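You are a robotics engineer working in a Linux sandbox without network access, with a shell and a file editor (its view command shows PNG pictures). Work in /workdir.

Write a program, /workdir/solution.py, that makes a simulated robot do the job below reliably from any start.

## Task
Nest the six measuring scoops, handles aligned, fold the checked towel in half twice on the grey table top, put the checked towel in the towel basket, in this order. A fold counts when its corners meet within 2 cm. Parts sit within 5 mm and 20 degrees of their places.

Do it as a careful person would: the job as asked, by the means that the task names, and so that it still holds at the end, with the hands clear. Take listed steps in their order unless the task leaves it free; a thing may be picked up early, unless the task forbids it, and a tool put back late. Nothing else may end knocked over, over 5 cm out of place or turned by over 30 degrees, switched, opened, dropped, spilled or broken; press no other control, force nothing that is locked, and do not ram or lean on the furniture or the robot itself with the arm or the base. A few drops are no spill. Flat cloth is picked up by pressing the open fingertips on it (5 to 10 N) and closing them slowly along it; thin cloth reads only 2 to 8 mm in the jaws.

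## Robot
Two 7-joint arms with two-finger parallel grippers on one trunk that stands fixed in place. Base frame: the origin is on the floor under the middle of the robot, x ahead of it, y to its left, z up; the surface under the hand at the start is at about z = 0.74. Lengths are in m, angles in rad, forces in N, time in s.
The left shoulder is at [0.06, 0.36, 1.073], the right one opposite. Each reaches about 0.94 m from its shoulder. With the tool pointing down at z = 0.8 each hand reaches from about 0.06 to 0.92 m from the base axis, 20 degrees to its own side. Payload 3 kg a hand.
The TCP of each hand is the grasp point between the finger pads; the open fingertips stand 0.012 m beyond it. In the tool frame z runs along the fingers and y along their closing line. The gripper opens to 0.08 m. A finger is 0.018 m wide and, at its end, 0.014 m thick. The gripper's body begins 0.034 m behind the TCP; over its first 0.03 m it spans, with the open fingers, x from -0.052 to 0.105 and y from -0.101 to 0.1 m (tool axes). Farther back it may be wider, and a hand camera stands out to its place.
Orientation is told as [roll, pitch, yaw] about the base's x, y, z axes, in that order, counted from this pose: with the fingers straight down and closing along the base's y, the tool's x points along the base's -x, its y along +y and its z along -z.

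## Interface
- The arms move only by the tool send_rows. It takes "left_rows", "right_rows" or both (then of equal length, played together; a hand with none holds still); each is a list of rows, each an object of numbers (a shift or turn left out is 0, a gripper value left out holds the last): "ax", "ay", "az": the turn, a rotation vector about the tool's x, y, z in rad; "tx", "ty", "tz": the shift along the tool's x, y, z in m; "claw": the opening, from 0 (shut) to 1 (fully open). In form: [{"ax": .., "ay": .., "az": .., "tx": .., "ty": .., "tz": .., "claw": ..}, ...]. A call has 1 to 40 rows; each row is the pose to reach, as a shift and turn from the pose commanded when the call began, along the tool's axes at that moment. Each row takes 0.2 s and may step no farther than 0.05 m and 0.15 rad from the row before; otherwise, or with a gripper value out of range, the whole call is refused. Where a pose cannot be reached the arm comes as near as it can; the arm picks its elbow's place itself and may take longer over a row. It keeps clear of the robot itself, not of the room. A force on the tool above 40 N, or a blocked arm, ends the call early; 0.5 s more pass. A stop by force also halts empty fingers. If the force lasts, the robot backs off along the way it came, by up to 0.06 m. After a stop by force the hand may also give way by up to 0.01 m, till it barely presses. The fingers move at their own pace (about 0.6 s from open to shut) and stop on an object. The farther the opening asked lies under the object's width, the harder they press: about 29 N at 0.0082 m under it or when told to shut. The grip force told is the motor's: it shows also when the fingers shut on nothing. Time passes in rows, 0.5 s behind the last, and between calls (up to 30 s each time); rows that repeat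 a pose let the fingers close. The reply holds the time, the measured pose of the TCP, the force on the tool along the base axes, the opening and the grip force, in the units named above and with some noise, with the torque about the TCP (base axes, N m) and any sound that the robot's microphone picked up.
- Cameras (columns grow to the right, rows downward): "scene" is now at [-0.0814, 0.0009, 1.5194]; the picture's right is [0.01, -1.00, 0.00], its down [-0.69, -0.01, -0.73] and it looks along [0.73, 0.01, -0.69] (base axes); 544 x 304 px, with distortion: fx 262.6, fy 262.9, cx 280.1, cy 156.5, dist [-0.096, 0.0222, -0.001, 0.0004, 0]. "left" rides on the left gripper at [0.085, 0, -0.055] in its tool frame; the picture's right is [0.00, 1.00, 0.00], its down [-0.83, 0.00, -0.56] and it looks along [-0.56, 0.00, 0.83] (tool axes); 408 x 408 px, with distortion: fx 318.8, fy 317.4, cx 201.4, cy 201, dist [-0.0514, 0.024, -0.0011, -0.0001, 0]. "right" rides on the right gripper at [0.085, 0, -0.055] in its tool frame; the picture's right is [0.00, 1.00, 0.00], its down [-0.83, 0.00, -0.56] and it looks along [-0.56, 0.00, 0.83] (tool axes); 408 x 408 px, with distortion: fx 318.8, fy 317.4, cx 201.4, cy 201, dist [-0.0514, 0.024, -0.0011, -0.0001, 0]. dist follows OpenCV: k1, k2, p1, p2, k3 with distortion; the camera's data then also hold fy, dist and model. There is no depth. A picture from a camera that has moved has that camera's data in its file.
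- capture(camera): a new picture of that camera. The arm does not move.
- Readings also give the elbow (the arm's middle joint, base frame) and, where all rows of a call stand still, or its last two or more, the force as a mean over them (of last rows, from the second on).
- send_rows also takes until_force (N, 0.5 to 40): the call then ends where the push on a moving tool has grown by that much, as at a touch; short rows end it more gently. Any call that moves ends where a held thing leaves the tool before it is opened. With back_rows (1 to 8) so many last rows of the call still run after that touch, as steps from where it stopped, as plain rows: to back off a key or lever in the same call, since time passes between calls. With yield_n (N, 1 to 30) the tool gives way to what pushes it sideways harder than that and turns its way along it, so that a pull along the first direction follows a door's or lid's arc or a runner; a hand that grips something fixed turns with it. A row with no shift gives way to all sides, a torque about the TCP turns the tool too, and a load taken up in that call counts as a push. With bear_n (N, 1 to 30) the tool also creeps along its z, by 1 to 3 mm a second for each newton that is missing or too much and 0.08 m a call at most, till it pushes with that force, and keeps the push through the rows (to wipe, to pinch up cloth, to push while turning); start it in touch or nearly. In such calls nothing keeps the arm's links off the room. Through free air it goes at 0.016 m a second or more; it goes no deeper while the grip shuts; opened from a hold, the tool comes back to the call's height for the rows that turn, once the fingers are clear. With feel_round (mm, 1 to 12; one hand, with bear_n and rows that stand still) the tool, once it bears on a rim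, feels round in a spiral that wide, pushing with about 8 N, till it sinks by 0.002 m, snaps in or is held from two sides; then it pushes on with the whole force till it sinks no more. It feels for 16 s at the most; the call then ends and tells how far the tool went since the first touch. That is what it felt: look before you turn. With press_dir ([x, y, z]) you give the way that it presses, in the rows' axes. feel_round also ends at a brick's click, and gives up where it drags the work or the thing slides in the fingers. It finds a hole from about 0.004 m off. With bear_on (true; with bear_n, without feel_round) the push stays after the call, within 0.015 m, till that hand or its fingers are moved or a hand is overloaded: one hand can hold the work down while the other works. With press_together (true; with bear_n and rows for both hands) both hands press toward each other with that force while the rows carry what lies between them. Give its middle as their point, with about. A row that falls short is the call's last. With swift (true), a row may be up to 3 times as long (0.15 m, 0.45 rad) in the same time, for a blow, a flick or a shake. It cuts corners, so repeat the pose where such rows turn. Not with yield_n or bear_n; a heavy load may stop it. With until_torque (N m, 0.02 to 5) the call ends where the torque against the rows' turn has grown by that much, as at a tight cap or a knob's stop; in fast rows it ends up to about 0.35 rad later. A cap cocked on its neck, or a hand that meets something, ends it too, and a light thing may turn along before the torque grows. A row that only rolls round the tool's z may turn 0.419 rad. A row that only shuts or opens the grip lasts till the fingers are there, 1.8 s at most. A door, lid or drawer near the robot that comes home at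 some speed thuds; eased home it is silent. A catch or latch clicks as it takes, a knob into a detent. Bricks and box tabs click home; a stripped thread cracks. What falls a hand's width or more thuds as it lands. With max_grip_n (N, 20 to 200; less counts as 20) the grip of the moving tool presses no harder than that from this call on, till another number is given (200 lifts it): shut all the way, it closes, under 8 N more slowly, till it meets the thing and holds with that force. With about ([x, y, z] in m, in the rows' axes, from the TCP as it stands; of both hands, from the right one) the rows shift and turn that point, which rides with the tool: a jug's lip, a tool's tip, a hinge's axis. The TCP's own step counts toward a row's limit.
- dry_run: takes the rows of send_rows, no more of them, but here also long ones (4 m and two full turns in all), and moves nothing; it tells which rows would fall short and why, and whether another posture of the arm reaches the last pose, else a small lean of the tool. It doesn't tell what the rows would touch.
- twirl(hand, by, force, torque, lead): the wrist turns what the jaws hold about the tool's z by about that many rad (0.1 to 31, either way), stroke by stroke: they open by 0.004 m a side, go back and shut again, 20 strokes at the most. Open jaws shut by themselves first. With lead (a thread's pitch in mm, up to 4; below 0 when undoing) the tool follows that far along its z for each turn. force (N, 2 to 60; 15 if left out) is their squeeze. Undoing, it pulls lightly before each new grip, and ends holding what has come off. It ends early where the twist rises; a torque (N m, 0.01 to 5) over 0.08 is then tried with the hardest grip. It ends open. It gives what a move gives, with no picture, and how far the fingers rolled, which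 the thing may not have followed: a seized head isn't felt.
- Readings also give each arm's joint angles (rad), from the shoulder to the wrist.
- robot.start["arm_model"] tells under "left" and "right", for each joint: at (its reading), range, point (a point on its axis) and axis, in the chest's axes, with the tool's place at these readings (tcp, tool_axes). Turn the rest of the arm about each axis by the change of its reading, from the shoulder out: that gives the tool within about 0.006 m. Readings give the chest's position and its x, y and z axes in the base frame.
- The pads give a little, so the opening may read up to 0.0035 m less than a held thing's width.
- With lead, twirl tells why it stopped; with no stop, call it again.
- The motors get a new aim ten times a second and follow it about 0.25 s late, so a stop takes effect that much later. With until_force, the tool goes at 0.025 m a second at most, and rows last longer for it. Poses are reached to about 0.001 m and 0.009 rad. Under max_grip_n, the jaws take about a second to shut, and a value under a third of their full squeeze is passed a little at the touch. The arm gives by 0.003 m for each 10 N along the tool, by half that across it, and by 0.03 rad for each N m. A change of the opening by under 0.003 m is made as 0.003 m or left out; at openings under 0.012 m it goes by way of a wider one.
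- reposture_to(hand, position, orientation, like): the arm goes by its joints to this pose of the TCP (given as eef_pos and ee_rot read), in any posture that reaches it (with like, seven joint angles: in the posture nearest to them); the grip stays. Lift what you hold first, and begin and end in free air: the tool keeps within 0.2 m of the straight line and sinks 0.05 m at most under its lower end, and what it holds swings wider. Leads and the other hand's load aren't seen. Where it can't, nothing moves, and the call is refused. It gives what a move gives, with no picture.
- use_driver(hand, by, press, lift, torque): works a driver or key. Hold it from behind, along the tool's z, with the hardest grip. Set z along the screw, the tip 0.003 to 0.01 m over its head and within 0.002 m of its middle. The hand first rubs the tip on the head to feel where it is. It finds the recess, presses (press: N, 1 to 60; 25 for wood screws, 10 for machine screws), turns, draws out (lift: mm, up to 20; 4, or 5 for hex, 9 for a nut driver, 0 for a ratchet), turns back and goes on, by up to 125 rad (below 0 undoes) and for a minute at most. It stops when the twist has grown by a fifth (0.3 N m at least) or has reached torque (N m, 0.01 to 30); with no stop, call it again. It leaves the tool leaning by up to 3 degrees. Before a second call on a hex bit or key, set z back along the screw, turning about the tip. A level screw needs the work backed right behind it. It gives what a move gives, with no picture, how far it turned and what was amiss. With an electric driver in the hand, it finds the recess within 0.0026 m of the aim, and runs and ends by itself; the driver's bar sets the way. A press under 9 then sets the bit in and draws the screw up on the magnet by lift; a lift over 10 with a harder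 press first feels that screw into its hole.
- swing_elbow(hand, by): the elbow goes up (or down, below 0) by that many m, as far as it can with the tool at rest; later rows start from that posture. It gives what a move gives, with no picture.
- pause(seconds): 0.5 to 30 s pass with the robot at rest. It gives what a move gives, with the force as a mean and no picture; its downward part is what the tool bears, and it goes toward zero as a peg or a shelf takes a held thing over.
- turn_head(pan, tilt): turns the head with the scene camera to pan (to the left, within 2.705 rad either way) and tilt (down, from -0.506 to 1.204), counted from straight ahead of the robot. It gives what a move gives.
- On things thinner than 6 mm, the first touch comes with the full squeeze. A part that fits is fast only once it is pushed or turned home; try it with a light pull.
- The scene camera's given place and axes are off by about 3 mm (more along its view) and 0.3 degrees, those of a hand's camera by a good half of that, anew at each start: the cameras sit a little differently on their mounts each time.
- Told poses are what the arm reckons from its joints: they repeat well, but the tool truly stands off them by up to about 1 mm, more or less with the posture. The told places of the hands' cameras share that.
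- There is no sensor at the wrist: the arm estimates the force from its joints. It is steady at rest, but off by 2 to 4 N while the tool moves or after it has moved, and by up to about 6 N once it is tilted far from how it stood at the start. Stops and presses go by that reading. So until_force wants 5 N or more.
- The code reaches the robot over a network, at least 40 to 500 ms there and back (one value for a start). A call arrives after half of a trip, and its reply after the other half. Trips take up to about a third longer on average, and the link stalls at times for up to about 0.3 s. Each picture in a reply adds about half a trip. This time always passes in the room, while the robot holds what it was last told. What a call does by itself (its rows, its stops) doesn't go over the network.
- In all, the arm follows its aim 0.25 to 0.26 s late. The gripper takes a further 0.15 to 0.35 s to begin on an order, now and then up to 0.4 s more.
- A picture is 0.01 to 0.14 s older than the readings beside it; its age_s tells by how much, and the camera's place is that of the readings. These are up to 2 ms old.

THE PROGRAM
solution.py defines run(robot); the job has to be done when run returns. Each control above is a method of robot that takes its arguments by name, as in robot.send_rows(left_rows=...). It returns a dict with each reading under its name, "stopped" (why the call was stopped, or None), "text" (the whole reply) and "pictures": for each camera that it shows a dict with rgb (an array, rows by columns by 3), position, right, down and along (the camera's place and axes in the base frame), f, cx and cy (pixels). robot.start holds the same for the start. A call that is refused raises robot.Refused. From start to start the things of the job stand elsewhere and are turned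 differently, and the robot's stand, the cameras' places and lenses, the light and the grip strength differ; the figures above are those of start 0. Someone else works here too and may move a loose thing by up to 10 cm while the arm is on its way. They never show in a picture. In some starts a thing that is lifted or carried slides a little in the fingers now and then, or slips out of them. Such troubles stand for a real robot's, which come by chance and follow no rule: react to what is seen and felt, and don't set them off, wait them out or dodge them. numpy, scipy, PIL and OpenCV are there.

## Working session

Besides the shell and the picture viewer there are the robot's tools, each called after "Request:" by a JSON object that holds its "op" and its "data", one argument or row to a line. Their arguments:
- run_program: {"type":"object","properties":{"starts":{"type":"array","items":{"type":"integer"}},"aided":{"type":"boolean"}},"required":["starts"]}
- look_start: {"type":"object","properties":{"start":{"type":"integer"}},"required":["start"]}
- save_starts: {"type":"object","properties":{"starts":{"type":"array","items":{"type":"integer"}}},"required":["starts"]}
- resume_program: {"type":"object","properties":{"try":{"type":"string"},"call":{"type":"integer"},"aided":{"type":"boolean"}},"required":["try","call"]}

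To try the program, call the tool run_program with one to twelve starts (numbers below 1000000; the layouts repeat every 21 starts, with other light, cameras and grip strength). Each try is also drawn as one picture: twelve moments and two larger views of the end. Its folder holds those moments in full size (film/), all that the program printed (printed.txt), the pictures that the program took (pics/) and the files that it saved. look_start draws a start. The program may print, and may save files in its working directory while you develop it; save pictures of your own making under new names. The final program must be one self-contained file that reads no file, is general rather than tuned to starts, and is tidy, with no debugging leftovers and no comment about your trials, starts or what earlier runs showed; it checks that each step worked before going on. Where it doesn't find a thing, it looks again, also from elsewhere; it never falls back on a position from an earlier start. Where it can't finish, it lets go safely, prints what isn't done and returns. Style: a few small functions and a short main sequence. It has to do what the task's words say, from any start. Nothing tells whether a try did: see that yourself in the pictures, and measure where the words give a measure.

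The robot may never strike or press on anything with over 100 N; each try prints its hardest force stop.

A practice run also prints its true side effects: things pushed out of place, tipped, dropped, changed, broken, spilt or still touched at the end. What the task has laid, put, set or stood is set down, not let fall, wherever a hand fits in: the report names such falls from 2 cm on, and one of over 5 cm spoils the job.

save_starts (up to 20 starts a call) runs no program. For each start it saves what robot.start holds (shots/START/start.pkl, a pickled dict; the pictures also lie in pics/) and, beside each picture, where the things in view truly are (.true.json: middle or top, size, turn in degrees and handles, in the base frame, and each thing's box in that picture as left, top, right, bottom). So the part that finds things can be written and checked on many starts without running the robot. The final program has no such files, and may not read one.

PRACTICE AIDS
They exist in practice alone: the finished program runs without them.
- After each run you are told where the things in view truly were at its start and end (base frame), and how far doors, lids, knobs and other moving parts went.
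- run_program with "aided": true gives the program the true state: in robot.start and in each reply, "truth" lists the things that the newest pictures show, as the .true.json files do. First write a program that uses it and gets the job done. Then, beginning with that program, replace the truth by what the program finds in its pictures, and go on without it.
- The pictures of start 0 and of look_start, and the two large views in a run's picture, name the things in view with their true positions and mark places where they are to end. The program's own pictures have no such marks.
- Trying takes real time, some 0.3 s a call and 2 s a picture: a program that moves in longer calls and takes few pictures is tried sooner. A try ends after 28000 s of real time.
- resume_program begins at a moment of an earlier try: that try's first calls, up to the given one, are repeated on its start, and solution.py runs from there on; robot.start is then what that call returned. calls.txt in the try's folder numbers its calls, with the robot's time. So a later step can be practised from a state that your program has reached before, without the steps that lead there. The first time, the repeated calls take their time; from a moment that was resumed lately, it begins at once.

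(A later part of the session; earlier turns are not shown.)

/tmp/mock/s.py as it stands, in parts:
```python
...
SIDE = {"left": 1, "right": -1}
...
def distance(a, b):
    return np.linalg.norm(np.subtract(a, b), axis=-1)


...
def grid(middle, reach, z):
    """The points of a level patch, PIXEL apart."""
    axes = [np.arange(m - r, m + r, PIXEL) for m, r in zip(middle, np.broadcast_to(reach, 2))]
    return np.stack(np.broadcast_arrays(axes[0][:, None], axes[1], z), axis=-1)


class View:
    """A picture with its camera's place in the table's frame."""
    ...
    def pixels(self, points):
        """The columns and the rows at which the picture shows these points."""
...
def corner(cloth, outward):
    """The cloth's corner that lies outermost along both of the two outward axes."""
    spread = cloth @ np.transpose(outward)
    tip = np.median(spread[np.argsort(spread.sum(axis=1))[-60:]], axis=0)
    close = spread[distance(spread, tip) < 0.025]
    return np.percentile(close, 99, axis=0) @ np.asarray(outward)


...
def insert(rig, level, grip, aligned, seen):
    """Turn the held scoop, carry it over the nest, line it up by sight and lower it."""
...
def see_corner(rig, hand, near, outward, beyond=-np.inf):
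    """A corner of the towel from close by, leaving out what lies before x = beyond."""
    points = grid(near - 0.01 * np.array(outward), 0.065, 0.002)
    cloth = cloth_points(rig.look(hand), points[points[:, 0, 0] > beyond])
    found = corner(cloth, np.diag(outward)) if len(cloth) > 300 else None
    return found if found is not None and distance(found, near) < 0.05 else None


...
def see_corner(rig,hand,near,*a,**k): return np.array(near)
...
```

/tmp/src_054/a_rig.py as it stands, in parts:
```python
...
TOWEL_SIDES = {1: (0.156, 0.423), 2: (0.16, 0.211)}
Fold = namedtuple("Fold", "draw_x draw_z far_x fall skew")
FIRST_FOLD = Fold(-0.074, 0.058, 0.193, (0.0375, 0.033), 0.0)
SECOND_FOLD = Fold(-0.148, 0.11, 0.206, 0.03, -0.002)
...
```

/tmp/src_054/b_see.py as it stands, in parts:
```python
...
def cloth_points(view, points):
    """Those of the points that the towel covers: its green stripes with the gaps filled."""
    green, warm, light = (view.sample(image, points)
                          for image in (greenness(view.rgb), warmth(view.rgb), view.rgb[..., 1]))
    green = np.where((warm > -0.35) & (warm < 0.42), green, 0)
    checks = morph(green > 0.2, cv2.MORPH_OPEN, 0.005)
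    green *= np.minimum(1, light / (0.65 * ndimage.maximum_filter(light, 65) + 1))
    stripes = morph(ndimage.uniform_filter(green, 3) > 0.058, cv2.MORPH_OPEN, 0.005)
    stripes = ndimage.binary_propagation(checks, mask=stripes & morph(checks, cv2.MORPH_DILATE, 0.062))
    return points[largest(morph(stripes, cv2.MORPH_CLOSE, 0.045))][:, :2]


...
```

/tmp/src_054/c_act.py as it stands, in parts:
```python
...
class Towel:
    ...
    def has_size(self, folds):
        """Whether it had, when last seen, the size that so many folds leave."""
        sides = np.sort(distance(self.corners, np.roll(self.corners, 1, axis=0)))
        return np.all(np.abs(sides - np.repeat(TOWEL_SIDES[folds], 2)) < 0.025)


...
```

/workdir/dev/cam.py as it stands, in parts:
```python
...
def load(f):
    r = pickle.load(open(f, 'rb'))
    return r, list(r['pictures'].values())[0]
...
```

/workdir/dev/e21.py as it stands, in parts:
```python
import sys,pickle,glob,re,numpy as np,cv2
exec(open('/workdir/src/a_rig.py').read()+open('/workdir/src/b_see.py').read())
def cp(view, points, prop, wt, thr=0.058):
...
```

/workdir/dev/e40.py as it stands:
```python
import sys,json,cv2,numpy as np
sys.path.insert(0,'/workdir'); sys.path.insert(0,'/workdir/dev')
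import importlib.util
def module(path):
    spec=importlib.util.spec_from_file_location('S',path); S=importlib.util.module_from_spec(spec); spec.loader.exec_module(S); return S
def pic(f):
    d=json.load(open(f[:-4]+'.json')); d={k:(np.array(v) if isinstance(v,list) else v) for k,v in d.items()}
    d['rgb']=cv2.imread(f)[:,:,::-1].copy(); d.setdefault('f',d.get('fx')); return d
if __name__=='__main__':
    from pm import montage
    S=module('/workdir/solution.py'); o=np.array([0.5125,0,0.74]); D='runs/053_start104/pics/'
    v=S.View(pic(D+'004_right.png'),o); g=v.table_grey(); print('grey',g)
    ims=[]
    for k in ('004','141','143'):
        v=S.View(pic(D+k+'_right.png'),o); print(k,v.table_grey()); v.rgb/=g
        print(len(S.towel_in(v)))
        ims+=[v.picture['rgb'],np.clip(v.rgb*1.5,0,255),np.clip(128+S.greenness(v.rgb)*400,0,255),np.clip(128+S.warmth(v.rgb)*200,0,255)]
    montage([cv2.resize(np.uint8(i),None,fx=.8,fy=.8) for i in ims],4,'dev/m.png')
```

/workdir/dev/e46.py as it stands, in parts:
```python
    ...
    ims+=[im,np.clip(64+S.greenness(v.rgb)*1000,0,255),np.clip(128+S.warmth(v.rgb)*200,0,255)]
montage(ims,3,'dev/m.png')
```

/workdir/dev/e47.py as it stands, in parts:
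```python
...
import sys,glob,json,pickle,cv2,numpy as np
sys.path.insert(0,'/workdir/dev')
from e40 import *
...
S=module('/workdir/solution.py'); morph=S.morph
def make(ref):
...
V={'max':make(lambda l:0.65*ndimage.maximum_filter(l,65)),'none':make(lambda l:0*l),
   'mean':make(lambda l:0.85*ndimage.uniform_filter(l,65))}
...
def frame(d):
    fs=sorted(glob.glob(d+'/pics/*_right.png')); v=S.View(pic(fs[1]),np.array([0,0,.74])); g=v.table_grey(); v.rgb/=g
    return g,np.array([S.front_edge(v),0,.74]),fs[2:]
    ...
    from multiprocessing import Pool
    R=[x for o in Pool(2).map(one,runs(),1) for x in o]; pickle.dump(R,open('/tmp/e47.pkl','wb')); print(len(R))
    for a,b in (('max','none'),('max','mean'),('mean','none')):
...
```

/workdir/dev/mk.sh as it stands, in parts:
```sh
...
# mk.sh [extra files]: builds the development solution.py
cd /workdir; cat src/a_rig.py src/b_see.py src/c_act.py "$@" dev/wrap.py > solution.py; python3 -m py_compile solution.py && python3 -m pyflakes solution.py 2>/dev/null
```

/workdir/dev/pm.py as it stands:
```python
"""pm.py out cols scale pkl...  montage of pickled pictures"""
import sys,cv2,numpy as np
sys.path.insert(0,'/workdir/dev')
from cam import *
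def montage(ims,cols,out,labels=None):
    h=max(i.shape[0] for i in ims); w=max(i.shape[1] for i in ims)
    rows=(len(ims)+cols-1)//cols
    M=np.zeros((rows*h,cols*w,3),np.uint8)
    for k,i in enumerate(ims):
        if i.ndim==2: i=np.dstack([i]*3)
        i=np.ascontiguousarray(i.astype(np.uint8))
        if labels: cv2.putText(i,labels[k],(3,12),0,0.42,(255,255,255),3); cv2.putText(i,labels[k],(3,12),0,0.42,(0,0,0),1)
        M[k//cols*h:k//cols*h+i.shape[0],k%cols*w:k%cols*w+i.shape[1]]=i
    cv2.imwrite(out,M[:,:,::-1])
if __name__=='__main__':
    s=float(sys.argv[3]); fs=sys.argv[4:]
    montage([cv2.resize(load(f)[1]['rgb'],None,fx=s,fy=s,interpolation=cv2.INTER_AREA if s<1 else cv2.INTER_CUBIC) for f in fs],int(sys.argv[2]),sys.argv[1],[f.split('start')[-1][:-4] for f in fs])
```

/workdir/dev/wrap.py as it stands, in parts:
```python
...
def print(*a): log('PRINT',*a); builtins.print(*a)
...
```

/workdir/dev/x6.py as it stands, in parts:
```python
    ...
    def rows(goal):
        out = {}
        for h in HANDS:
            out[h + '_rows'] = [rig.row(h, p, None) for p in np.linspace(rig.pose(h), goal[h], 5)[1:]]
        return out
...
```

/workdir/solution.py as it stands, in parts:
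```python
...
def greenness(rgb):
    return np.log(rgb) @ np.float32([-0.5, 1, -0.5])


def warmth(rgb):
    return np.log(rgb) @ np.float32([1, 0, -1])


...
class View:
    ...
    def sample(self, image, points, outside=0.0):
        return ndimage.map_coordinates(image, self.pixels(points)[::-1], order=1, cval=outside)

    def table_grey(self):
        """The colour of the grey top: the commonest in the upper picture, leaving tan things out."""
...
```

```bash
cd /workdir && cat > dev/e48.py <<'E'
import sys; sys.path.insert(0,'/workdir/dev')
from e47 import *
from pm import montage
R=pickle.load(open('/tmp/e47.pkl','rb')); ims=[];lab=[]
for key in sys.argv[1:]:
    f,r=[x for x in R if x[0].split('start')[1].replace('/pics','')[:-10]==key][0]
    g,o,_=frame(f.split('/pics')[0]); v=S.View(pic(f),o); v.rgb/=g; pts=S.grid((0.22, v.place[1]), (0.29, 0.32), 0.002)
    im=cv2.resize(v.picture['rgb'],None,fx=2,fy=2,interpolation=cv2.INTER_CUBIC)
    for (k,fn),col in zip(V.items(),((255,0,0),(0,0,255),(255,255,0))):
        cl=fn(v,pts); u,w=v.pixels(np.c_[cl,np.full(len(cl),.002)]); mk=np.zeros(im.shape[:2],np.uint8); mk[np.clip(np.int32(2*w+1),0,815),np.clip(np.int32(2*u+1),0,815)]=1
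        mk=cv2.morphologyEx(mk,cv2.MORPH_CLOSE,np.ones((3,3),np.uint8))
        cs,_=cv2.findContours(mk,cv2.RETR_EXTERNAL,cv2.CHAIN_APPROX_NONE); cv2.drawContours(im,cs,-1,col,1)
    x,y,w_,h=cv2.boundingRect(mk); c=im[max(y-25,0):y+h+35,max(x-25,0):x+w_+25]; s=min(1,560/c.shape[1],400/c.shape[0]); ims.append(cv2.resize(c,None,fx=s,fy=s)); lab.append(key)
montage(ims,3,'dev/m.png',lab)
E
python3 dev/e48.py 117/182 7/154 86/247 112/215 3/164 7/131
```

```text
(no output)
```

View /workdir/dev/m.png

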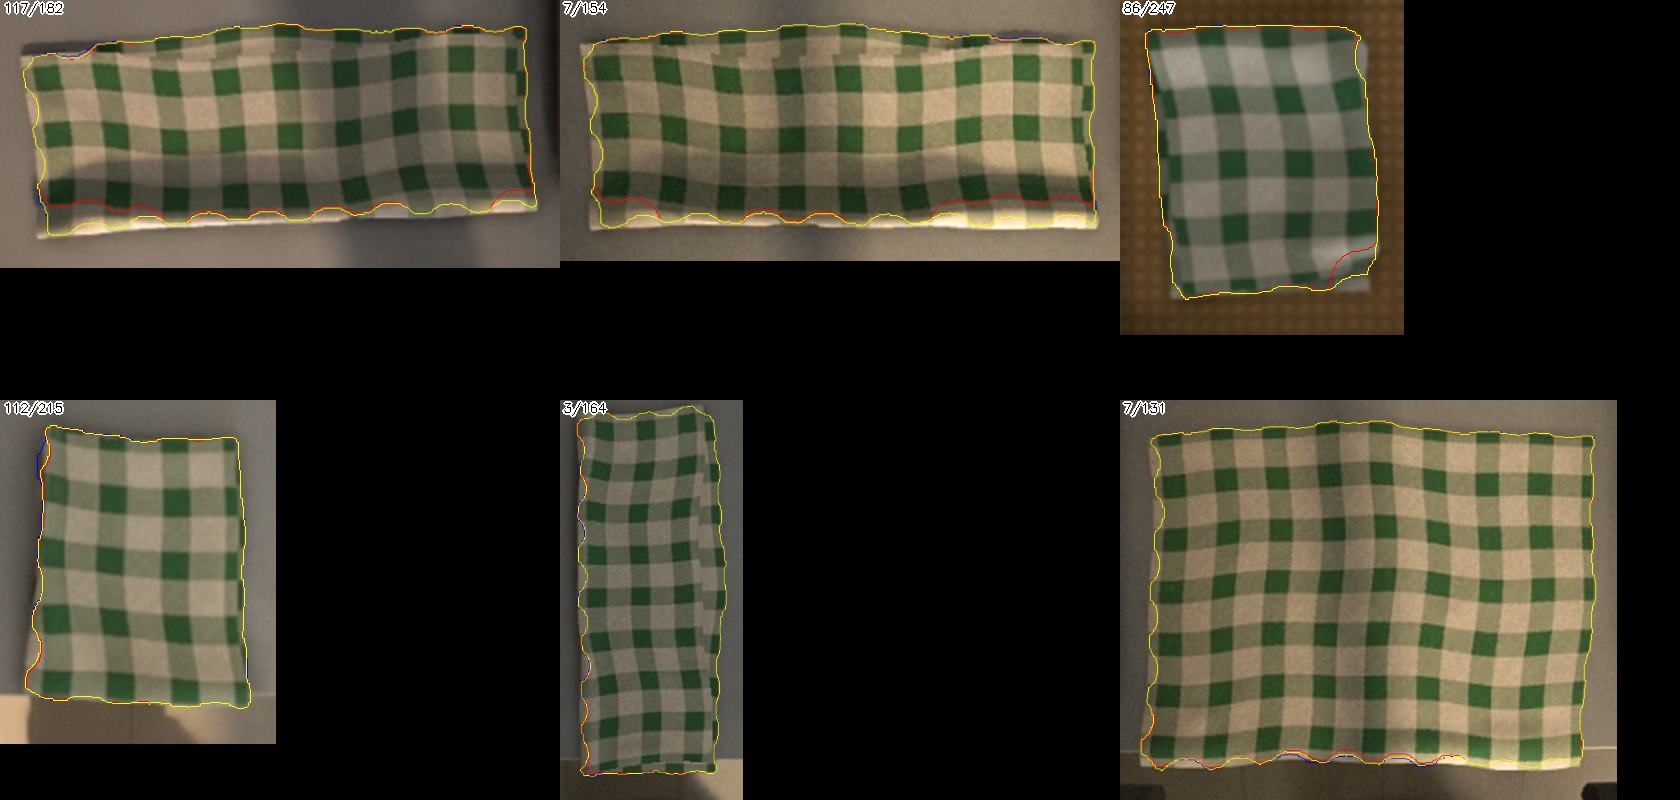

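```bash
cd /workdir && cat > dev/e49.py <<'E'
import sys,re; sys.path.insert(0,'/workdir/dev')
from e47 import *
V['mean.95']=make(lambda l:0.95*ndimage.uniform_filter(l,65))
V['mean1.05']=make(lambda l:1.05*ndimage.uniform_filter(l,65))
def corners(d):
    out=[]
    for l in open(d+'/log.txt'):
        m=re.match(r'\s+corner (\d+) (\w+) (None|\[.*?\]) expected (\[.*?\]) ?(\[\[.*\]\])?',l)
        if not m: continue
        r=pickle.load(open(glob.glob(d+'/v%02d_*see_corner.pkl'%int(m[1]))[0],'rb')); hand=m[2]
        v=S.View(r['pictures'][hand],r['origin']); v.rgb/=r['grey'][hand]; near=np.array(eval(m[4]))/1000
        far=near[0]>0.1; outward=(1 if far else -1,S.SIDE[hand]); second=far and near[0]>0.2
        beyond=(0.146 if second else 0.1255) if far else -9
        pts=S.grid(near-0.01*np.array(outward),0.065,0.002); res={}
        for k,fn in V.items():
            cl=fn(v,pts[pts[:,0,0]>beyond]); res[k]=S.corner(cl,np.diag(outward)) if len(cl)>300 else np.array([9,9])
        t=None
        if m[5]:
            c=np.array(eval(m[5]))/1000; c=c[c[:,2]<0.02]; c=c[S.distance(c[:,:2],near)<0.04][:,:2]+[0.5125-r['origin'][0],0]
            if len(c): t=(c*outward).max(0)*outward
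        out.append((d[14:]+'/'+m[1],('far2' if second else 'far1' if far else 'near')+hand[0],res,t))
    return out
if __name__=='__main__':
    from multiprocessing import Pool
    ds=[d for d in sorted(glob.glob('/workdir/runs/0[345]*_start*')) if int(d[14:17])>=33 and glob.glob(d+'/v*see_corner.pkl')]
    R=[x for o in Pool(2).map(corners,ds,1) for x in o]; print(len(R)); np.set_printoptions(precision=1,suppress=True)
    pickle.dump(R,open('/tmp/e49.pkl','wb'))
    for kind in sorted({r[1] for r in R}):
        for k in V:
            e=np.array([r[2][k]-r[3] for r in R if r[1]==kind and r[3] is not None])*1000
            print(kind,k,len(e),'mean',e.mean(0),'sd',e.std(0),'min',e.min(0),'max',e.max(0))
    for b in ('none','mean'):
        d=np.array([S.distance(r[2]['max'],r[2][b]) for r in R])*1000
        print(b,[(R[i][0],R[i][1],round(d[i])) for i in np.argsort(-d)[:8]])
E
time python3 dev/e49.py
```

```text
647
far1l max 108 mean [ 3.2 -2.7] sd [1.7 1.4] min [-1.7 -8. ] max [6.2 1. ]
far1l none 108 mean [ 3.3 -2.7] sd [1.7 1.4] min [-1.7 -8. ] max [6.2 1. ]
far1l mean 108 mean [ 3.3 -2.7] sd [1.7 1.4] min [-1.7 -8. ] max [6.2 1. ]
far1l mean.95 108 mean [ 3.3 -2.7] sd [1.7 1.4] min [-1.7 -8. ] max [6.2 1. ]
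far1l mean1.05 108 mean [ 3.3 -2.7] sd [1.7 1.4] min [-1.7 -8. ] max [6.2 1. ]
far1r max 131 mean [-1.2  0.5] sd [2.  1.9] min [-7.4 -3. ] max [4.9 6.7]
far1r none 131 mean [-1.1  0.4] sd [2.  1.9] min [-7.4 -3. ] max [4.9 6. ]
far1r mean 131 mean [-1.1  0.4] sd [2.  1.8] min [-7.4 -3. ] max [4.9 6. ]
far1r mean.95 131 mean [-1.1  0.4] sd [2.  1.8] min [-7.4 -3. ] max [4.9 6. ]
far1r mean1.05 131 mean [-1.1  0.5] sd [1.9 1.8] min [-7.4 -3. ] max [4.9 6. ]
far2r max 83 mean [-1.  -0.7] sd [2.1 2.2] min [-7.9 -7. ] max [5.3 6. ]
far2r none 83 mean [-0.9 -0.8] sd [2.  2.2] min [-7.9 -7. ] max [5.3 6. ]
far2r mean 83 mean [-0.9 -0.8] sd [2.  2.2] min [-7.9 -7. ] max [5.3 6. ]
far2r mean.95 83 mean [-0.9 -0.7] sd [2.  2.2] min [-7.9 -7. ] max [5.3 6. ]
far2r mean1.05 83 mean [-0.9 -0.6] sd [2.  2.2] min [-7.9 -7. ] max [5.3 6. ]
nearl max 108 mean [ 0.  -3.3] sd [1.2 1.4] min [-3.1 -7. ] max [2.4 0. ]
nearl none 108 mean [-0.6 -3.1] sd [1.4 1.3] min [-4.1 -7. ] max [2.4 0. ]
nearl mean 108 mean [-0.5 -3.1] sd [1.3 1.3] min [-4. -7.] max [2.4 0. ]
nearl mean.95 108 mean [-0.3 -3.2] sd [1.3 1.3] min [-4. -7.] max [2.4 0. ]
nearl mean1.05 108 mean [-0.1 -3.2] sd [1.2 1.3] min [-3.1 -7. ] max [2.4 0. ]
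nearr max 217 mean [ 0.  -0.5] sd [1.6 1.8] min [-3.9 -5. ] max [5.9 5. ]
nearr none 217 mean [-0.1 -0.6] sd [1.6 1.9] min [-4.5 -5. ] max [3.6 5. ]
nearr mean 217 mean [-0.1 -0.6] sd [1.6 1.9] min [-4.5 -5. ] max [3.6 5. ]
nearr mean.95 217 mean [ 0.  -0.5] sd [1.7 1.9] min [-4.5 -5. ] max [5.5 5. ]
nearr mean1.05 217 mean [ 0.3 -0.4] sd [1.9 1.9] min [-4.4 -5. ] max [8.6 5. ]
none [('036_start7/33', 'far2r', 6), ('039_start24/27', 'nearr', 4), ('051_start24/7', 'nearr', 4), ('034_start7/8', 'nearl', 2), ('050_start78/6', 'nearl', 2), ('050_start52/7', 'nearl', 2), ('051_start24/6', 'nearl', 2), ('033_start7/16', 'far1r', 2)]
mean [('036_start7/33', 'far2r', 6), ('051_start24/7', 'nearr', 4), ('039_start24/27', 'nearr', 4), ('033_start7/16', 'far1r', 2), ('034_start6/7', 'nearl', 1), ('034_start7/8', 'nearl', 1), ('033_start7/15', 'nearr', 1), ('051_start23/7', 'nearl', 1)]
real	0m15.136s
user	0m27.381s
sys	0m0.811s
```

```bash
cd /workdir && python3 - <<'E'
p='src/b_see.py'; s=open(p).read()
old='light / (0.65 * ndimage.maximum_filter(light, 65) + 1))'
new='light / (0.85 * ndimage.uniform_filter(light, 65) + 1))'
assert old in s; open(p,'w').write(s.replace(old,new))
p='src/a_rig.py'; s=open(p).read()
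old='(0.0375, 0.033), 0.0)'; assert old in s; open(p,'w').write(s.replace(old,'(0.0375, 0.03), 0.0)'))
import pickle,numpy as np
R=pickle.load(open('/tmp/e47.pkl','rb'))
G={0:[],1:[],2:[]}
for f,r in R:
    c=r['mean']; s=np.sort(np.linalg.norm(c-np.roll(c,1,0),axis=1))
    k=0 if s[1]>0.25 else 1 if s[3]>0.33 else 2
    G[k].append((f.split('runs/')[1].replace('/pics','')[:-10],s))
np.set_printoptions(precision=0,suppress=True)
for k,nom in ((0,(.316,.423)),(1,(0.156, 0.423)),(2,(0.16, 0.211))):
    d=np.array([s-np.repeat(nom,2) for f,s in G[k]])*1000
    print(k,len(d),'min',d.min(0),'med',np.median(d,0),'max',d.max(0))
    for i in np.argsort(-np.abs(d).max(1))[:6]: print('   ',G[k][i][0],d[i])
E
```

```text
0 185 min [ -8.  -2. -10.  -8.] med [-3.  3. -3. -2.] max [1. 6. 1. 2.]
    036_start1/132 [ -7.   0. -10.  -7.]
    038_start17/156 [-8. -2. -9. -8.]
    047_start82/151 [-4.  3. -9. -3.]
    038_start17/144 [-6. -1. -8. -8.]
    036_start1/121 [-6.  1. -8. -7.]
    038_start12/157 [-4.  3. -7. -1.]
1 270 min [-23.  -3. -31. -25.] med [-2.  1. -6.  3.] max [ 3.  8.  3. 11.]
    051_start78/062 [-14.  -1. -31. -23.]
    051_start24/062 [-23.  -2. -30. -25.]
    052_start99/184 [-17.  -0. -30. -24.]
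    054_start115/186 [ -1.   5. -30. -24.]
    038_start2/078 [ -5.  -2. -29. -25.]
    054_start116/184 [-15.  -2. -29. -25.]
2 440 min [ -7.   0. -29.  -3.] med [-2. 13.  2.  4.] max [ 6. 20.  8. 11.]
    047_start86/245 [  6.   6. -29.   1.]
    054_start121/241 [-1. 20.  3.  3.]
    054_start121/243 [-1. 20.  3.  4.]
    038_start14/248 [-3. 19.  6.  6.]
    038_start14/246 [-2. 19.  5.  6.]
    036_start3/218 [-4. 19.  1.  4.]
```

```bash
cd /workdir && python3 - <<'E'
p='src/c_act.py'; s=open(p).read()
old='''        return np.all(np.abs(sides - np.repeat(TOWEL_SIDES[folds], 2)) < 0.025)
'''
new='''        excess = sides - np.repeat(TOWEL_SIDES[folds], 2)
        return -0.04 < excess.min() and excess.max() < 0.028
'''
assert old in s; open(p,'w').write(s.replace(old,new))
E
cat src/a_rig.py src/b_see.py src/c_act.py > solution.py; python3 dev/mock.py; python3 dev/e48.py 86/245 24/062 121/241 2>&1 | tail -3
```

```text
ok 212 calls 447.49999999999994 s
```

View /workdir/dev/m.png

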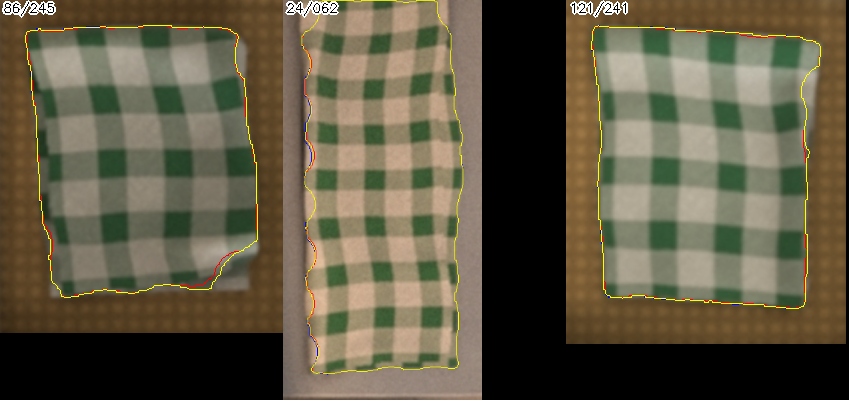

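Request:
{"op": "save_starts", "data": {
  "starts": [200,201,202,203,204,205,206,207,208,209,210,211,212,213,214,215,216,217,218,219]
}}

```text
shots/200: start.pkl, pics/000_scene.true.json, pics/000_right.true.json, pics/000_left.true.json
shots/201: start.pkl, pics/000_scene.true.json, pics/000_right.true.json, pics/000_left.true.json
shots/202: start.pkl, pics/000_scene.true.json, pics/000_right.true.json, pics/000_left.true.json
shots/203: start.pkl, pics/000_scene.true.json, pics/000_right.true.json, pics/000_left.true.json
shots/204: start.pkl, pics/000_scene.true.json, pics/000_right.true.json, pics/000_left.true.json
shots/205: start.pkl, pics/000_scene.true.json, pics/000_right.true.json, pics/000_left.true.json
shots/206: start.pkl, pics/000_scene.true.json, pics/000_right.true.json, pics/000_left.true.json
shots/207: start.pkl, pics/000_scene.true.json, pics/000_right.true.json, pics/000_left.true.json
shots/208: start.pkl, pics/000_scene.true.json, pics/000_right.true.json, pics/000_left.true.json
shots/209: start.pkl, pics/000_scene.true.json, pics/000_right.true.json, pics/000_left.true.json
shots/210: start.pkl, pics/000_scene.true.json, pics/000_right.true.json, pics/000_left.true.json
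shots/211: start.pkl, pics/000_scene.true.json, pics/000_right.true.json, pics/000_left.true.json
shots/212: start.pkl, pics/000_scene.true.json, pics/000_right.true.json, pics/000_left.true.json
shots/213: start.pkl, pics/000_scene.true.json, pics/000_right.true.json, pics/000_left.true.json
shots/214: start.pkl, pics/000_scene.true.json, pics/000_right.true.json, pics/000_left.true.json
shots/215: start.pkl, pics/000_scene.true.json, pics/000_right.true.json, pics/000_left.true.json
shots/216: start.pkl, pics/000_scene.true.json, pics/000_right.true.json, pics/000_left.true.json
shots/217: start.pkl, pics/000_scene.true.json, pics/000_right.true.json, pics/000_left.true.json
shots/218: start.pkl, pics/000_scene.true.json, pics/000_right.true.json, pics/000_left.true.json
shots/219: start.pkl, pics/000_scene.true.json, pics/000_right.true.json, pics/000_left.true.json
```

Request:
{"op": "save_starts", "data": {
  "starts": [220,221,222,223,224,225,226,227,228,229,230,231,232,233,234,235,236,237,238,239]
}}

```text
shots/220: start.pkl, pics/000_scene.true.json, pics/000_right.true.json, pics/000_left.true.json
shots/221: start.pkl, pics/000_scene.true.json, pics/000_right.true.json, pics/000_left.true.json
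shots/222: start.pkl, pics/000_scene.true.json, pics/000_right.true.json, pics/000_left.true.json
shots/223: start.pkl, pics/000_scene.true.json, pics/000_right.true.json, pics/000_left.true.json
shots/224: start.pkl, pics/000_scene.true.json, pics/000_right.true.json, pics/000_left.true.json
shots/225: start.pkl, pics/000_scene.true.json, pics/000_right.true.json, pics/000_left.true.json
shots/226: start.pkl, pics/000_scene.true.json, pics/000_right.true.json, pics/000_left.true.json
shots/227: start.pkl, pics/000_scene.true.json, pics/000_right.true.json, pics/000_left.true.json
shots/228: start.pkl, pics/000_scene.true.json, pics/000_right.true.json, pics/000_left.true.json
shots/229: start.pkl, pics/000_scene.true.json, pics/000_right.true.json, pics/000_left.true.json
shots/230: start.pkl, pics/000_scene.true.json, pics/000_right.true.json, pics/000_left.true.json
shots/231: start.pkl, pics/000_scene.true.json, pics/000_right.true.json, pics/000_left.true.json
shots/232: start.pkl, pics/000_scene.true.json, pics/000_right.true.json, pics/000_left.true.json
shots/233: start.pkl, pics/000_scene.true.json, pics/000_right.true.json, pics/000_left.true.json
shots/234: start.pkl, pics/000_scene.true.json, pics/000_right.true.json, pics/000_left.true.json
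shots/235: start.pkl, pics/000_scene.true.json, pics/000_right.true.json, pics/000_left.true.json
shots/236: start.pkl, pics/000_scene.true.json, pics/000_right.true.json, pics/000_left.true.json
shots/237: start.pkl, pics/000_scene.true.json, pics/000_right.true.json, pics/000_left.true.json
shots/238: start.pkl, pics/000_scene.true.json, pics/000_right.true.json, pics/000_left.true.json
shots/239: start.pkl, pics/000_scene.true.json, pics/000_right.true.json, pics/000_left.true.json
```

Request:
{"op": "save_starts", "data": {
  "starts": [240,241,242,243,244,245,246,247,248,249,250,251,252,253,254,255,256,257,258,259]
}}

```text
shots/240: start.pkl, pics/000_scene.true.json, pics/000_right.true.json, pics/000_left.true.json
shots/241: start.pkl, pics/000_scene.true.json, pics/000_right.true.json, pics/000_left.true.json
shots/242: start.pkl, pics/000_scene.true.json, pics/000_right.true.json, pics/000_left.true.json
shots/243: start.pkl, pics/000_scene.true.json, pics/000_right.true.json, pics/000_left.true.json
shots/244: start.pkl, pics/000_scene.true.json, pics/000_right.true.json, pics/000_left.true.json
shots/245: start.pkl, pics/000_scene.true.json, pics/000_right.true.json, pics/000_left.true.json
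shots/246: start.pkl, pics/000_scene.true.json, pics/000_right.true.json, pics/000_left.true.json
shots/247: start.pkl, pics/000_scene.true.json, pics/000_right.true.json, pics/000_left.true.json
shots/248: start.pkl, pics/000_scene.true.json, pics/000_right.true.json, pics/000_left.true.json
shots/249: start.pkl, pics/000_scene.true.json, pics/000_right.true.json, pics/000_left.true.json
shots/250: start.pkl, pics/000_scene.true.json, pics/000_right.true.json, pics/000_left.true.json
shots/251: start.pkl, pics/000_scene.true.json, pics/000_right.true.json, pics/000_left.true.json
shots/252: start.pkl, pics/000_scene.true.json, pics/000_right.true.json, pics/000_left.true.json
shots/253: start.pkl, pics/000_scene.true.json, pics/000_right.true.json, pics/000_left.true.json
shots/254: start.pkl, pics/000_scene.true.json, pics/000_right.true.json, pics/000_left.true.json
shots/255: start.pkl, pics/000_scene.true.json, pics/000_right.true.json, pics/000_left.true.json
shots/256: start.pkl, pics/000_scene.true.json, pics/000_right.true.json, pics/000_left.true.json
shots/257: start.pkl, pics/000_scene.true.json, pics/000_right.true.json, pics/000_left.true.json
shots/258: start.pkl, pics/000_scene.true.json, pics/000_right.true.json, pics/000_left.true.json
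shots/259: start.pkl, pics/000_scene.true.json, pics/000_right.true.json, pics/000_left.true.json
```

Request:
{"op": "save_starts", "data": {
  "starts": [260,261,262,263,264,265,266,267,268,269,270,271,272,273,274,275,276,277,278,279]
}}

```text
shots/260: start.pkl, pics/000_scene.true.json, pics/000_right.true.json, pics/000_left.true.json
shots/261: start.pkl, pics/000_scene.true.json, pics/000_right.true.json, pics/000_left.true.json
shots/262: start.pkl, pics/000_scene.true.json, pics/000_right.true.json, pics/000_left.true.json
shots/263: start.pkl, pics/000_scene.true.json, pics/000_right.true.json, pics/000_left.true.json
shots/264: start.pkl, pics/000_scene.true.json, pics/000_right.true.json, pics/000_left.true.json
shots/265: start.pkl, pics/000_scene.true.json, pics/000_right.true.json, pics/000_left.true.json
shots/266: start.pkl, pics/000_scene.true.json, pics/000_right.true.json, pics/000_left.true.json
shots/267: start.pkl, pics/000_scene.true.json, pics/000_right.true.json, pics/000_left.true.json
shots/268: start.pkl, pics/000_scene.true.json, pics/000_right.true.json, pics/000_left.true.json
shots/269: start.pkl, pics/000_scene.true.json, pics/000_right.true.json, pics/000_left.true.json
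shots/270: start.pkl, pics/000_scene.true.json, pics/000_right.true.json, pics/000_left.true.json
shots/271: start.pkl, pics/000_scene.true.json, pics/000_right.true.json, pics/000_left.true.json
shots/272: start.pkl, pics/000_scene.true.json, pics/000_right.true.json, pics/000_left.true.json
shots/273: start.pkl, pics/000_scene.true.json, pics/000_right.true.json, pics/000_left.true.json
shots/274: start.pkl, pics/000_scene.true.json, pics/000_right.true.json, pics/000_left.true.json
shots/275: start.pkl, pics/000_scene.true.json, pics/000_right.true.json, pics/000_left.true.json
shots/276: start.pkl, pics/000_scene.true.json, pics/000_right.true.json, pics/000_left.true.json
shots/277: start.pkl, pics/000_scene.true.json, pics/000_right.true.json, pics/000_left.true.json
shots/278: start.pkl, pics/000_scene.true.json, pics/000_right.true.json, pics/000_left.true.json
shots/279: start.pkl, pics/000_scene.true.json, pics/000_right.true.json, pics/000_left.true.json
```

Request:
{"op": "save_starts", "data": {
  "starts": [280,281,282,283,284,285,286,287,288,289,290,291,292,293,294,295,296,297,298,299]
}}

```text
shots/280: start.pkl, pics/000_scene.true.json, pics/000_right.true.json, pics/000_left.true.json
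shots/281: start.pkl, pics/000_scene.true.json, pics/000_right.true.json, pics/000_left.true.json
shots/282: start.pkl, pics/000_scene.true.json, pics/000_right.true.json, pics/000_left.true.json
shots/283: start.pkl, pics/000_scene.true.json, pics/000_right.true.json, pics/000_left.true.json
shots/284: start.pkl, pics/000_scene.true.json, pics/000_right.true.json, pics/000_left.true.json
shots/285: start.pkl, pics/000_scene.true.json, pics/000_right.true.json, pics/000_left.true.json
shots/286: start.pkl, pics/000_scene.true.json, pics/000_right.true.json, pics/000_left.true.json
shots/287: start.pkl, pics/000_scene.true.json, pics/000_right.true.json, pics/000_left.true.json
shots/288: start.pkl, pics/000_scene.true.json, pics/000_right.true.json, pics/000_left.true.json
shots/289: start.pkl, pics/000_scene.true.json, pics/000_right.true.json, pics/000_left.true.json
shots/290: start.pkl, pics/000_scene.true.json, pics/000_right.true.json, pics/000_left.true.json
shots/291: start.pkl, pics/000_scene.true.json, pics/000_right.true.json, pics/000_left.true.json
shots/292: start.pkl, pics/000_scene.true.json, pics/000_right.true.json, pics/000_left.true.json
shots/293: start.pkl, pics/000_scene.true.json, pics/000_right.true.json, pics/000_left.true.json
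shots/294: start.pkl, pics/000_scene.true.json, pics/000_right.true.json, pics/000_left.true.json
shots/295: start.pkl, pics/000_scene.true.json, pics/000_right.true.json, pics/000_left.true.json
shots/296: start.pkl, pics/000_scene.true.json, pics/000_right.true.json, pics/000_left.true.json
shots/297: start.pkl, pics/000_scene.true.json, pics/000_right.true.json, pics/000_left.true.json
shots/298: start.pkl, pics/000_scene.true.json, pics/000_right.true.json, pics/000_left.true.json
shots/299: start.pkl, pics/000_scene.true.json, pics/000_right.true.json, pics/000_left.true.json
```

```bash
cd /workdir && cat > dev/e50.py <<'E'
import sys,glob,json,cv2,numpy as np
sys.path.insert(0,'/workdir/dev')
from e40 import *
from pm import montage
from scipy import ndimage
S=module('/workdir/solution.py'); o=np.array([0,0,0.74]); rows=[]; P={}
for s in [7,24,34,3]+list(range(200,300)):
    D='shots/%d/pics/000_'%s; T={t['name']:t for t in json.load(open(D+'scene.true.json'))['things'] if 'top' in t or 'own_corners' in t}
    yt=T['grey table top']['top'][1]; c=np.array(T['checked towel']['own_corners']); v=S.View(pic(D+'scene.png'),o)
    pts=S.grid((0.76,yt+0.0),(0.23,0.6),0.0); im=np.stack([v.sample(v.rgb[...,k],pts) for k in range(3)],-1); P[s]=im
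    m=np.zeros(pts.shape[:2],np.uint8); cv2.fillConvexPoly(m,np.int32((c[:,:2]-pts[0,0,:2])[:,::-1]*1000),1); ins=ndimage.distance_transform_edt(m)>30
    L=ndimage.uniform_filter(im[...,1],56)[ins]; W=ndimage.uniform_filter(S.warmth(im+1),56)[ins]
    r=[s,np.percentile(L,97)/np.percentile(L,3),np.percentile(W,97)-np.percentile(W,3)]
    for h in ('left','right'):
        p=pic(D+h+'.png'); vv=S.View(p,o); g=vv.table_grey(); raw=np.float32(p['rgb']); gr=S.greenness(vv.rgb)
        noise=np.median(np.abs(gr-cv2.medianBlur(gr,5)))
        r+=[np.median(raw[...,1]),S.warmth(g),S.greenness(g),noise*1000]
    rows.append(r)
R=np.array(rows); np.set_printoptions(precision=2,suppress=True,linewidth=170); np.save('/tmp/e50.npy',R)
print('s  Lratio Wrange | left: lum warm green noise | right'); print(R[:4]); R=R[4:]; print('med',np.median(R,0))
for k,n,sg in ((1,'sun',-1),(2,'warm range',-1),(3,'left dark',1),(3,'left bright',-1),(6,'left noise',-1),(7,'right dark',1),(7,'right bright',-1),(10,'right noise',-1),(4,'left warm',-1),(4,'left cool',1),(8,'right warm',-1),(8,'right cool',1)):
    i=np.argsort(sg*R[:,k])[:6]; print(n,[(int(R[j,0]),round(R[j,k],2)) for j in i])
i=np.argsort(-(R[:,1]-1)-2*R[:,2])[:20]
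montage([cv2.resize(pic('shots/%d/pics/000_scene.png'%s)['rgb'][60:260,90:470],None,fx=.85,fy=.85) for s in R[i,0].astype(int)],4,'dev/m.png',['%d'%s for s in R[i,0]])
E
python3 dev/e50.py 2>&1 | sed 's/np.float64//g'
```

```text
s  Lratio Wrange | left: lum warm green noise | right
[[  7.     1.54   0.07  68.     0.08   0.06   3.97 101.     0.29   0.03   2.78]
 [ 24.     1.26   0.06  90.     0.05   0.01   1.21 130.     0.21  -0.01   2.21]
 [ 34.     1.25   0.03  90.    -0.02   0.03   2.56 102.     0.1    0.11   2.32]
 [  3.     1.21   0.04  74.     0.06   0.03   2.66  87.     0.09   0.02   2.17]]
med [249.5    1.29   0.03  88.5    0.03   0.01   2.01 105.5    0.05   0.02   1.61]
sun [(239, (2.8)), (286, (2.65)), (257, (2.52)), (290, (2.33)), (205, (2.24)), (279, (2.22))]
warm range [(210, (0.22)), (263, (0.15)), (290, (0.15)), (231, (0.14)), (215, (0.13)), (272, (0.13))]
left dark [(236, (72.0)), (290, (72.0)), (256, (74.0)), (238, (75.0)), (264, (76.0)), (217, (76.0))]
left bright [(210, (113.0)), (260, (113.0)), (224, (112.0)), (259, (108.0)), (299, (106.0)), (253, (105.0))]
left noise [(273, (4.21)), (263, (4.07)), (205, (4.0)), (256, (3.98)), (204, (3.94)), (251, (3.89))]
right dark [(244, (78.0)), (268, (82.0)), (249, (85.0)), (232, (88.0)), (246, (88.0)), (207, (89.0))]
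right bright [(260, (141.0)), (253, (139.0)), (259, (134.0)), (299, (129.0)), (210, (128.0)), (266, (125.0))]
right noise [(249, (3.92)), (292, (3.67)), (217, (3.47)), (277, (3.39)), (265, (3.38)), (287, (3.31))]
left warm [(235, (0.42)), (281, (0.35)), (259, (0.31)), (219, (0.26)), (253, (0.25)), (202, (0.24))]
left cool [(233, (-0.21)), (243, (-0.16)), (211, (-0.13)), (203, (-0.1)), (247, (-0.09)), (227, (-0.09))]
right warm [(235, (0.39)), (255, (0.38)), (287, (0.33)), (289, (0.32)), (282, (0.3)), (215, (0.3))]
right cool [(206, (-0.17)), (211, (-0.16)), (278, (-0.12)), (240, (-0.11)), (254, (-0.1)), (297, (-0.1))]
```

View /workdir/dev/m.png

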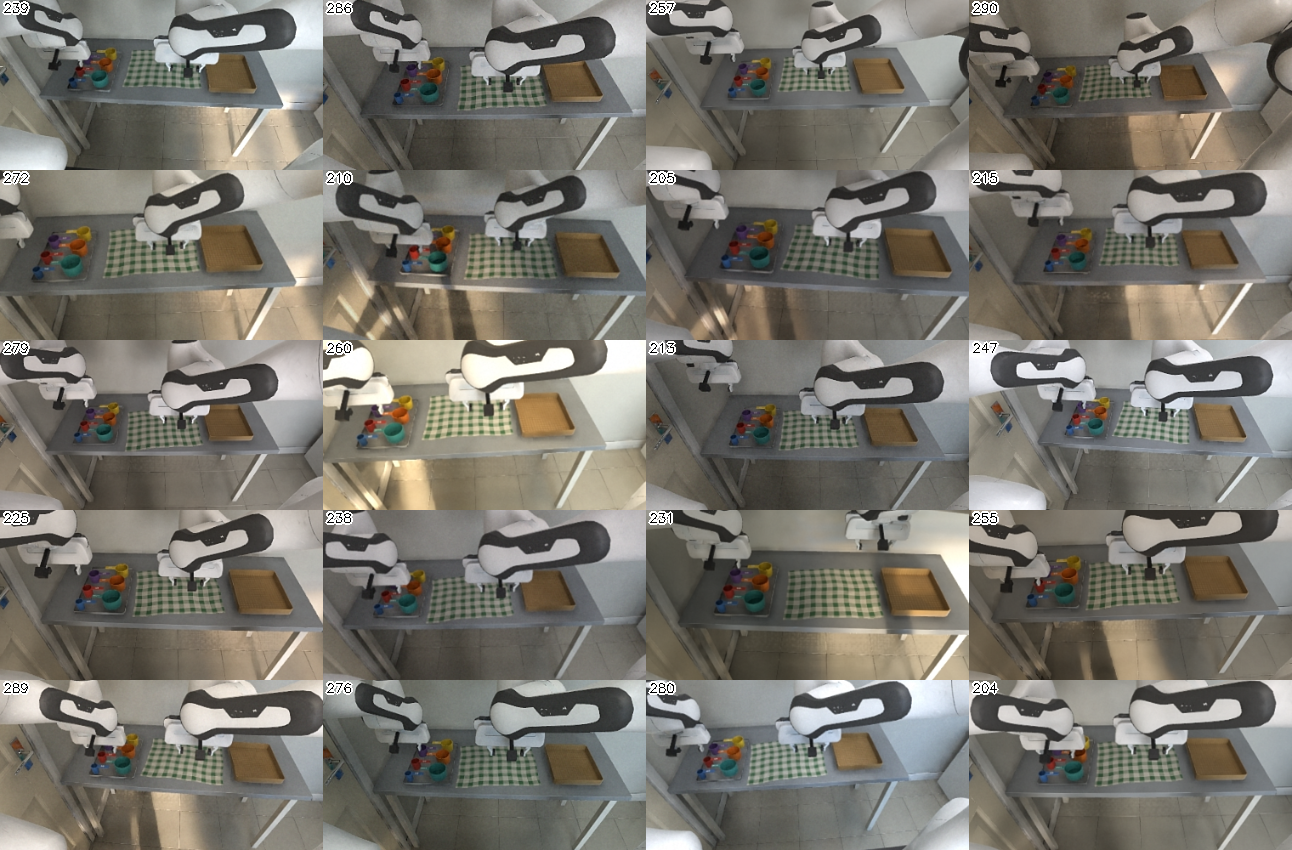

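```bash
cd /workdir && cat > dev/e51.py <<'E'
import sys,glob,json,cv2,numpy as np
sys.path.insert(0,'/workdir/dev')
from e40 import *
from pm import montage
from scipy import ndimage
S=module('/workdir/solution.py'); o=np.array([0,0,0.74]); rows=[]; FF={}
for s in [117,103,96,7,24,100,101]+list(range(200,300)):
    f=(glob.glob('shots/%d/pics/000_scene.png'%s)+glob.glob('runs/05*_start%d/pics/000_scene.png'%s))[0]; FF[s]=f
    yt=[t for t in json.load(open('shots/%d/pics/000_scene.true.json'%(s%21)))['things'] if t['name']=='grey table top'][0]['top'][1]
    v=S.View(pic(f),o); y=yt+np.linspace(-.5,.5,100); r=[s]
    def band(x,z): return np.stack([v.sample(v.rgb[...,k],np.c_[0*y+x,y,0*y+z]) for k in range(3)],-1)
    top=ndimage.median_filter(band(0.53,0),(9,1)); face=ndimage.median_filter(np.max([band(0.5125,z) for z in (-.008,-.014,-.02)],0),(9,1))
    ratio=face[:,1]/np.percentile(top[:,1],20)
    r+=[np.percentile(ratio,90),np.percentile(ratio[70:],70),np.percentile(ratio[25:70],70),np.percentile(top[:,1],95)/np.percentile(top[:,1],5),np.ptp(S.warmth(top+1))]
    rows.append(r)
R=np.array(rows); np.set_printoptions(precision=2,suppress=True,linewidth=170)
print(R[:7]); R=R[7:]; print('med',np.median(R,0))
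i=np.argsort(-R[:,1])[:20]; print(R[i])
montage([cv2.resize(pic(FF[s])['rgb'][60:260,90:470],None,fx=.85,fy=.85) for s in R[i[:16],0].astype(int)],4,'dev/m.png',['%d'%s for s in R[i,0]])
E
python3 dev/e51.py 2>&1
```

```text
[[117.     2.22   1.75   2.21   1.56   0.23]
 [103.     1.8    1.73   1.53   1.39   0.12]
 [ 96.     2.53   1.51   2.44   1.96   0.14]
 [  7.     2.88   1.32   2.86   2.03   0.15]
 [ 24.     1.82   1.83   1.65   1.76   0.21]
 [100.     1.37   1.1    1.29   1.34   0.02]
 [101.     1.45   1.21   1.44   1.53   0.06]]
med [249.5    1.57   1.24   1.42   1.48   0.07]
[[231.     2.79   1.44   2.67   2.03   0.17]
 [246.     2.55   1.25   2.13   1.87   0.16]
 [210.     2.14   2.12   2.12   1.59   0.3 ]
 [288.     2.12   1.27   1.84   1.62   0.05]
 [263.     2.11   1.81   2.07   1.48   0.22]
 [235.     2.09   1.67   2.07   1.57   0.19]
 [250.     2.02   1.2    1.71   1.74   0.14]
 [215.     1.98   1.3    1.54   1.46   0.08]
 [294.     1.97   1.41   1.86   1.48   0.24]
 [269.     1.96   1.05   1.94   1.56   0.09]
 [209.     1.92   1.18   1.6    1.75   0.18]
 [268.     1.91   1.39   1.79   1.42   0.07]
 [251.     1.9    1.4    1.84   1.48   0.05]
 [283.     1.88   1.44   1.64   1.68   0.11]
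 [281.     1.83   1.31   1.8    1.44   0.11]
 [225.     1.81   1.27   1.55   1.46   0.07]
 [290.     1.8    1.16   1.69   1.67   0.07]
 [277.     1.8    1.34   1.63   1.5    0.1 ]
 [282.     1.79   1.72   1.68   1.82   0.24]
 [262.     1.79   1.23   1.78   1.58   0.08]]
```

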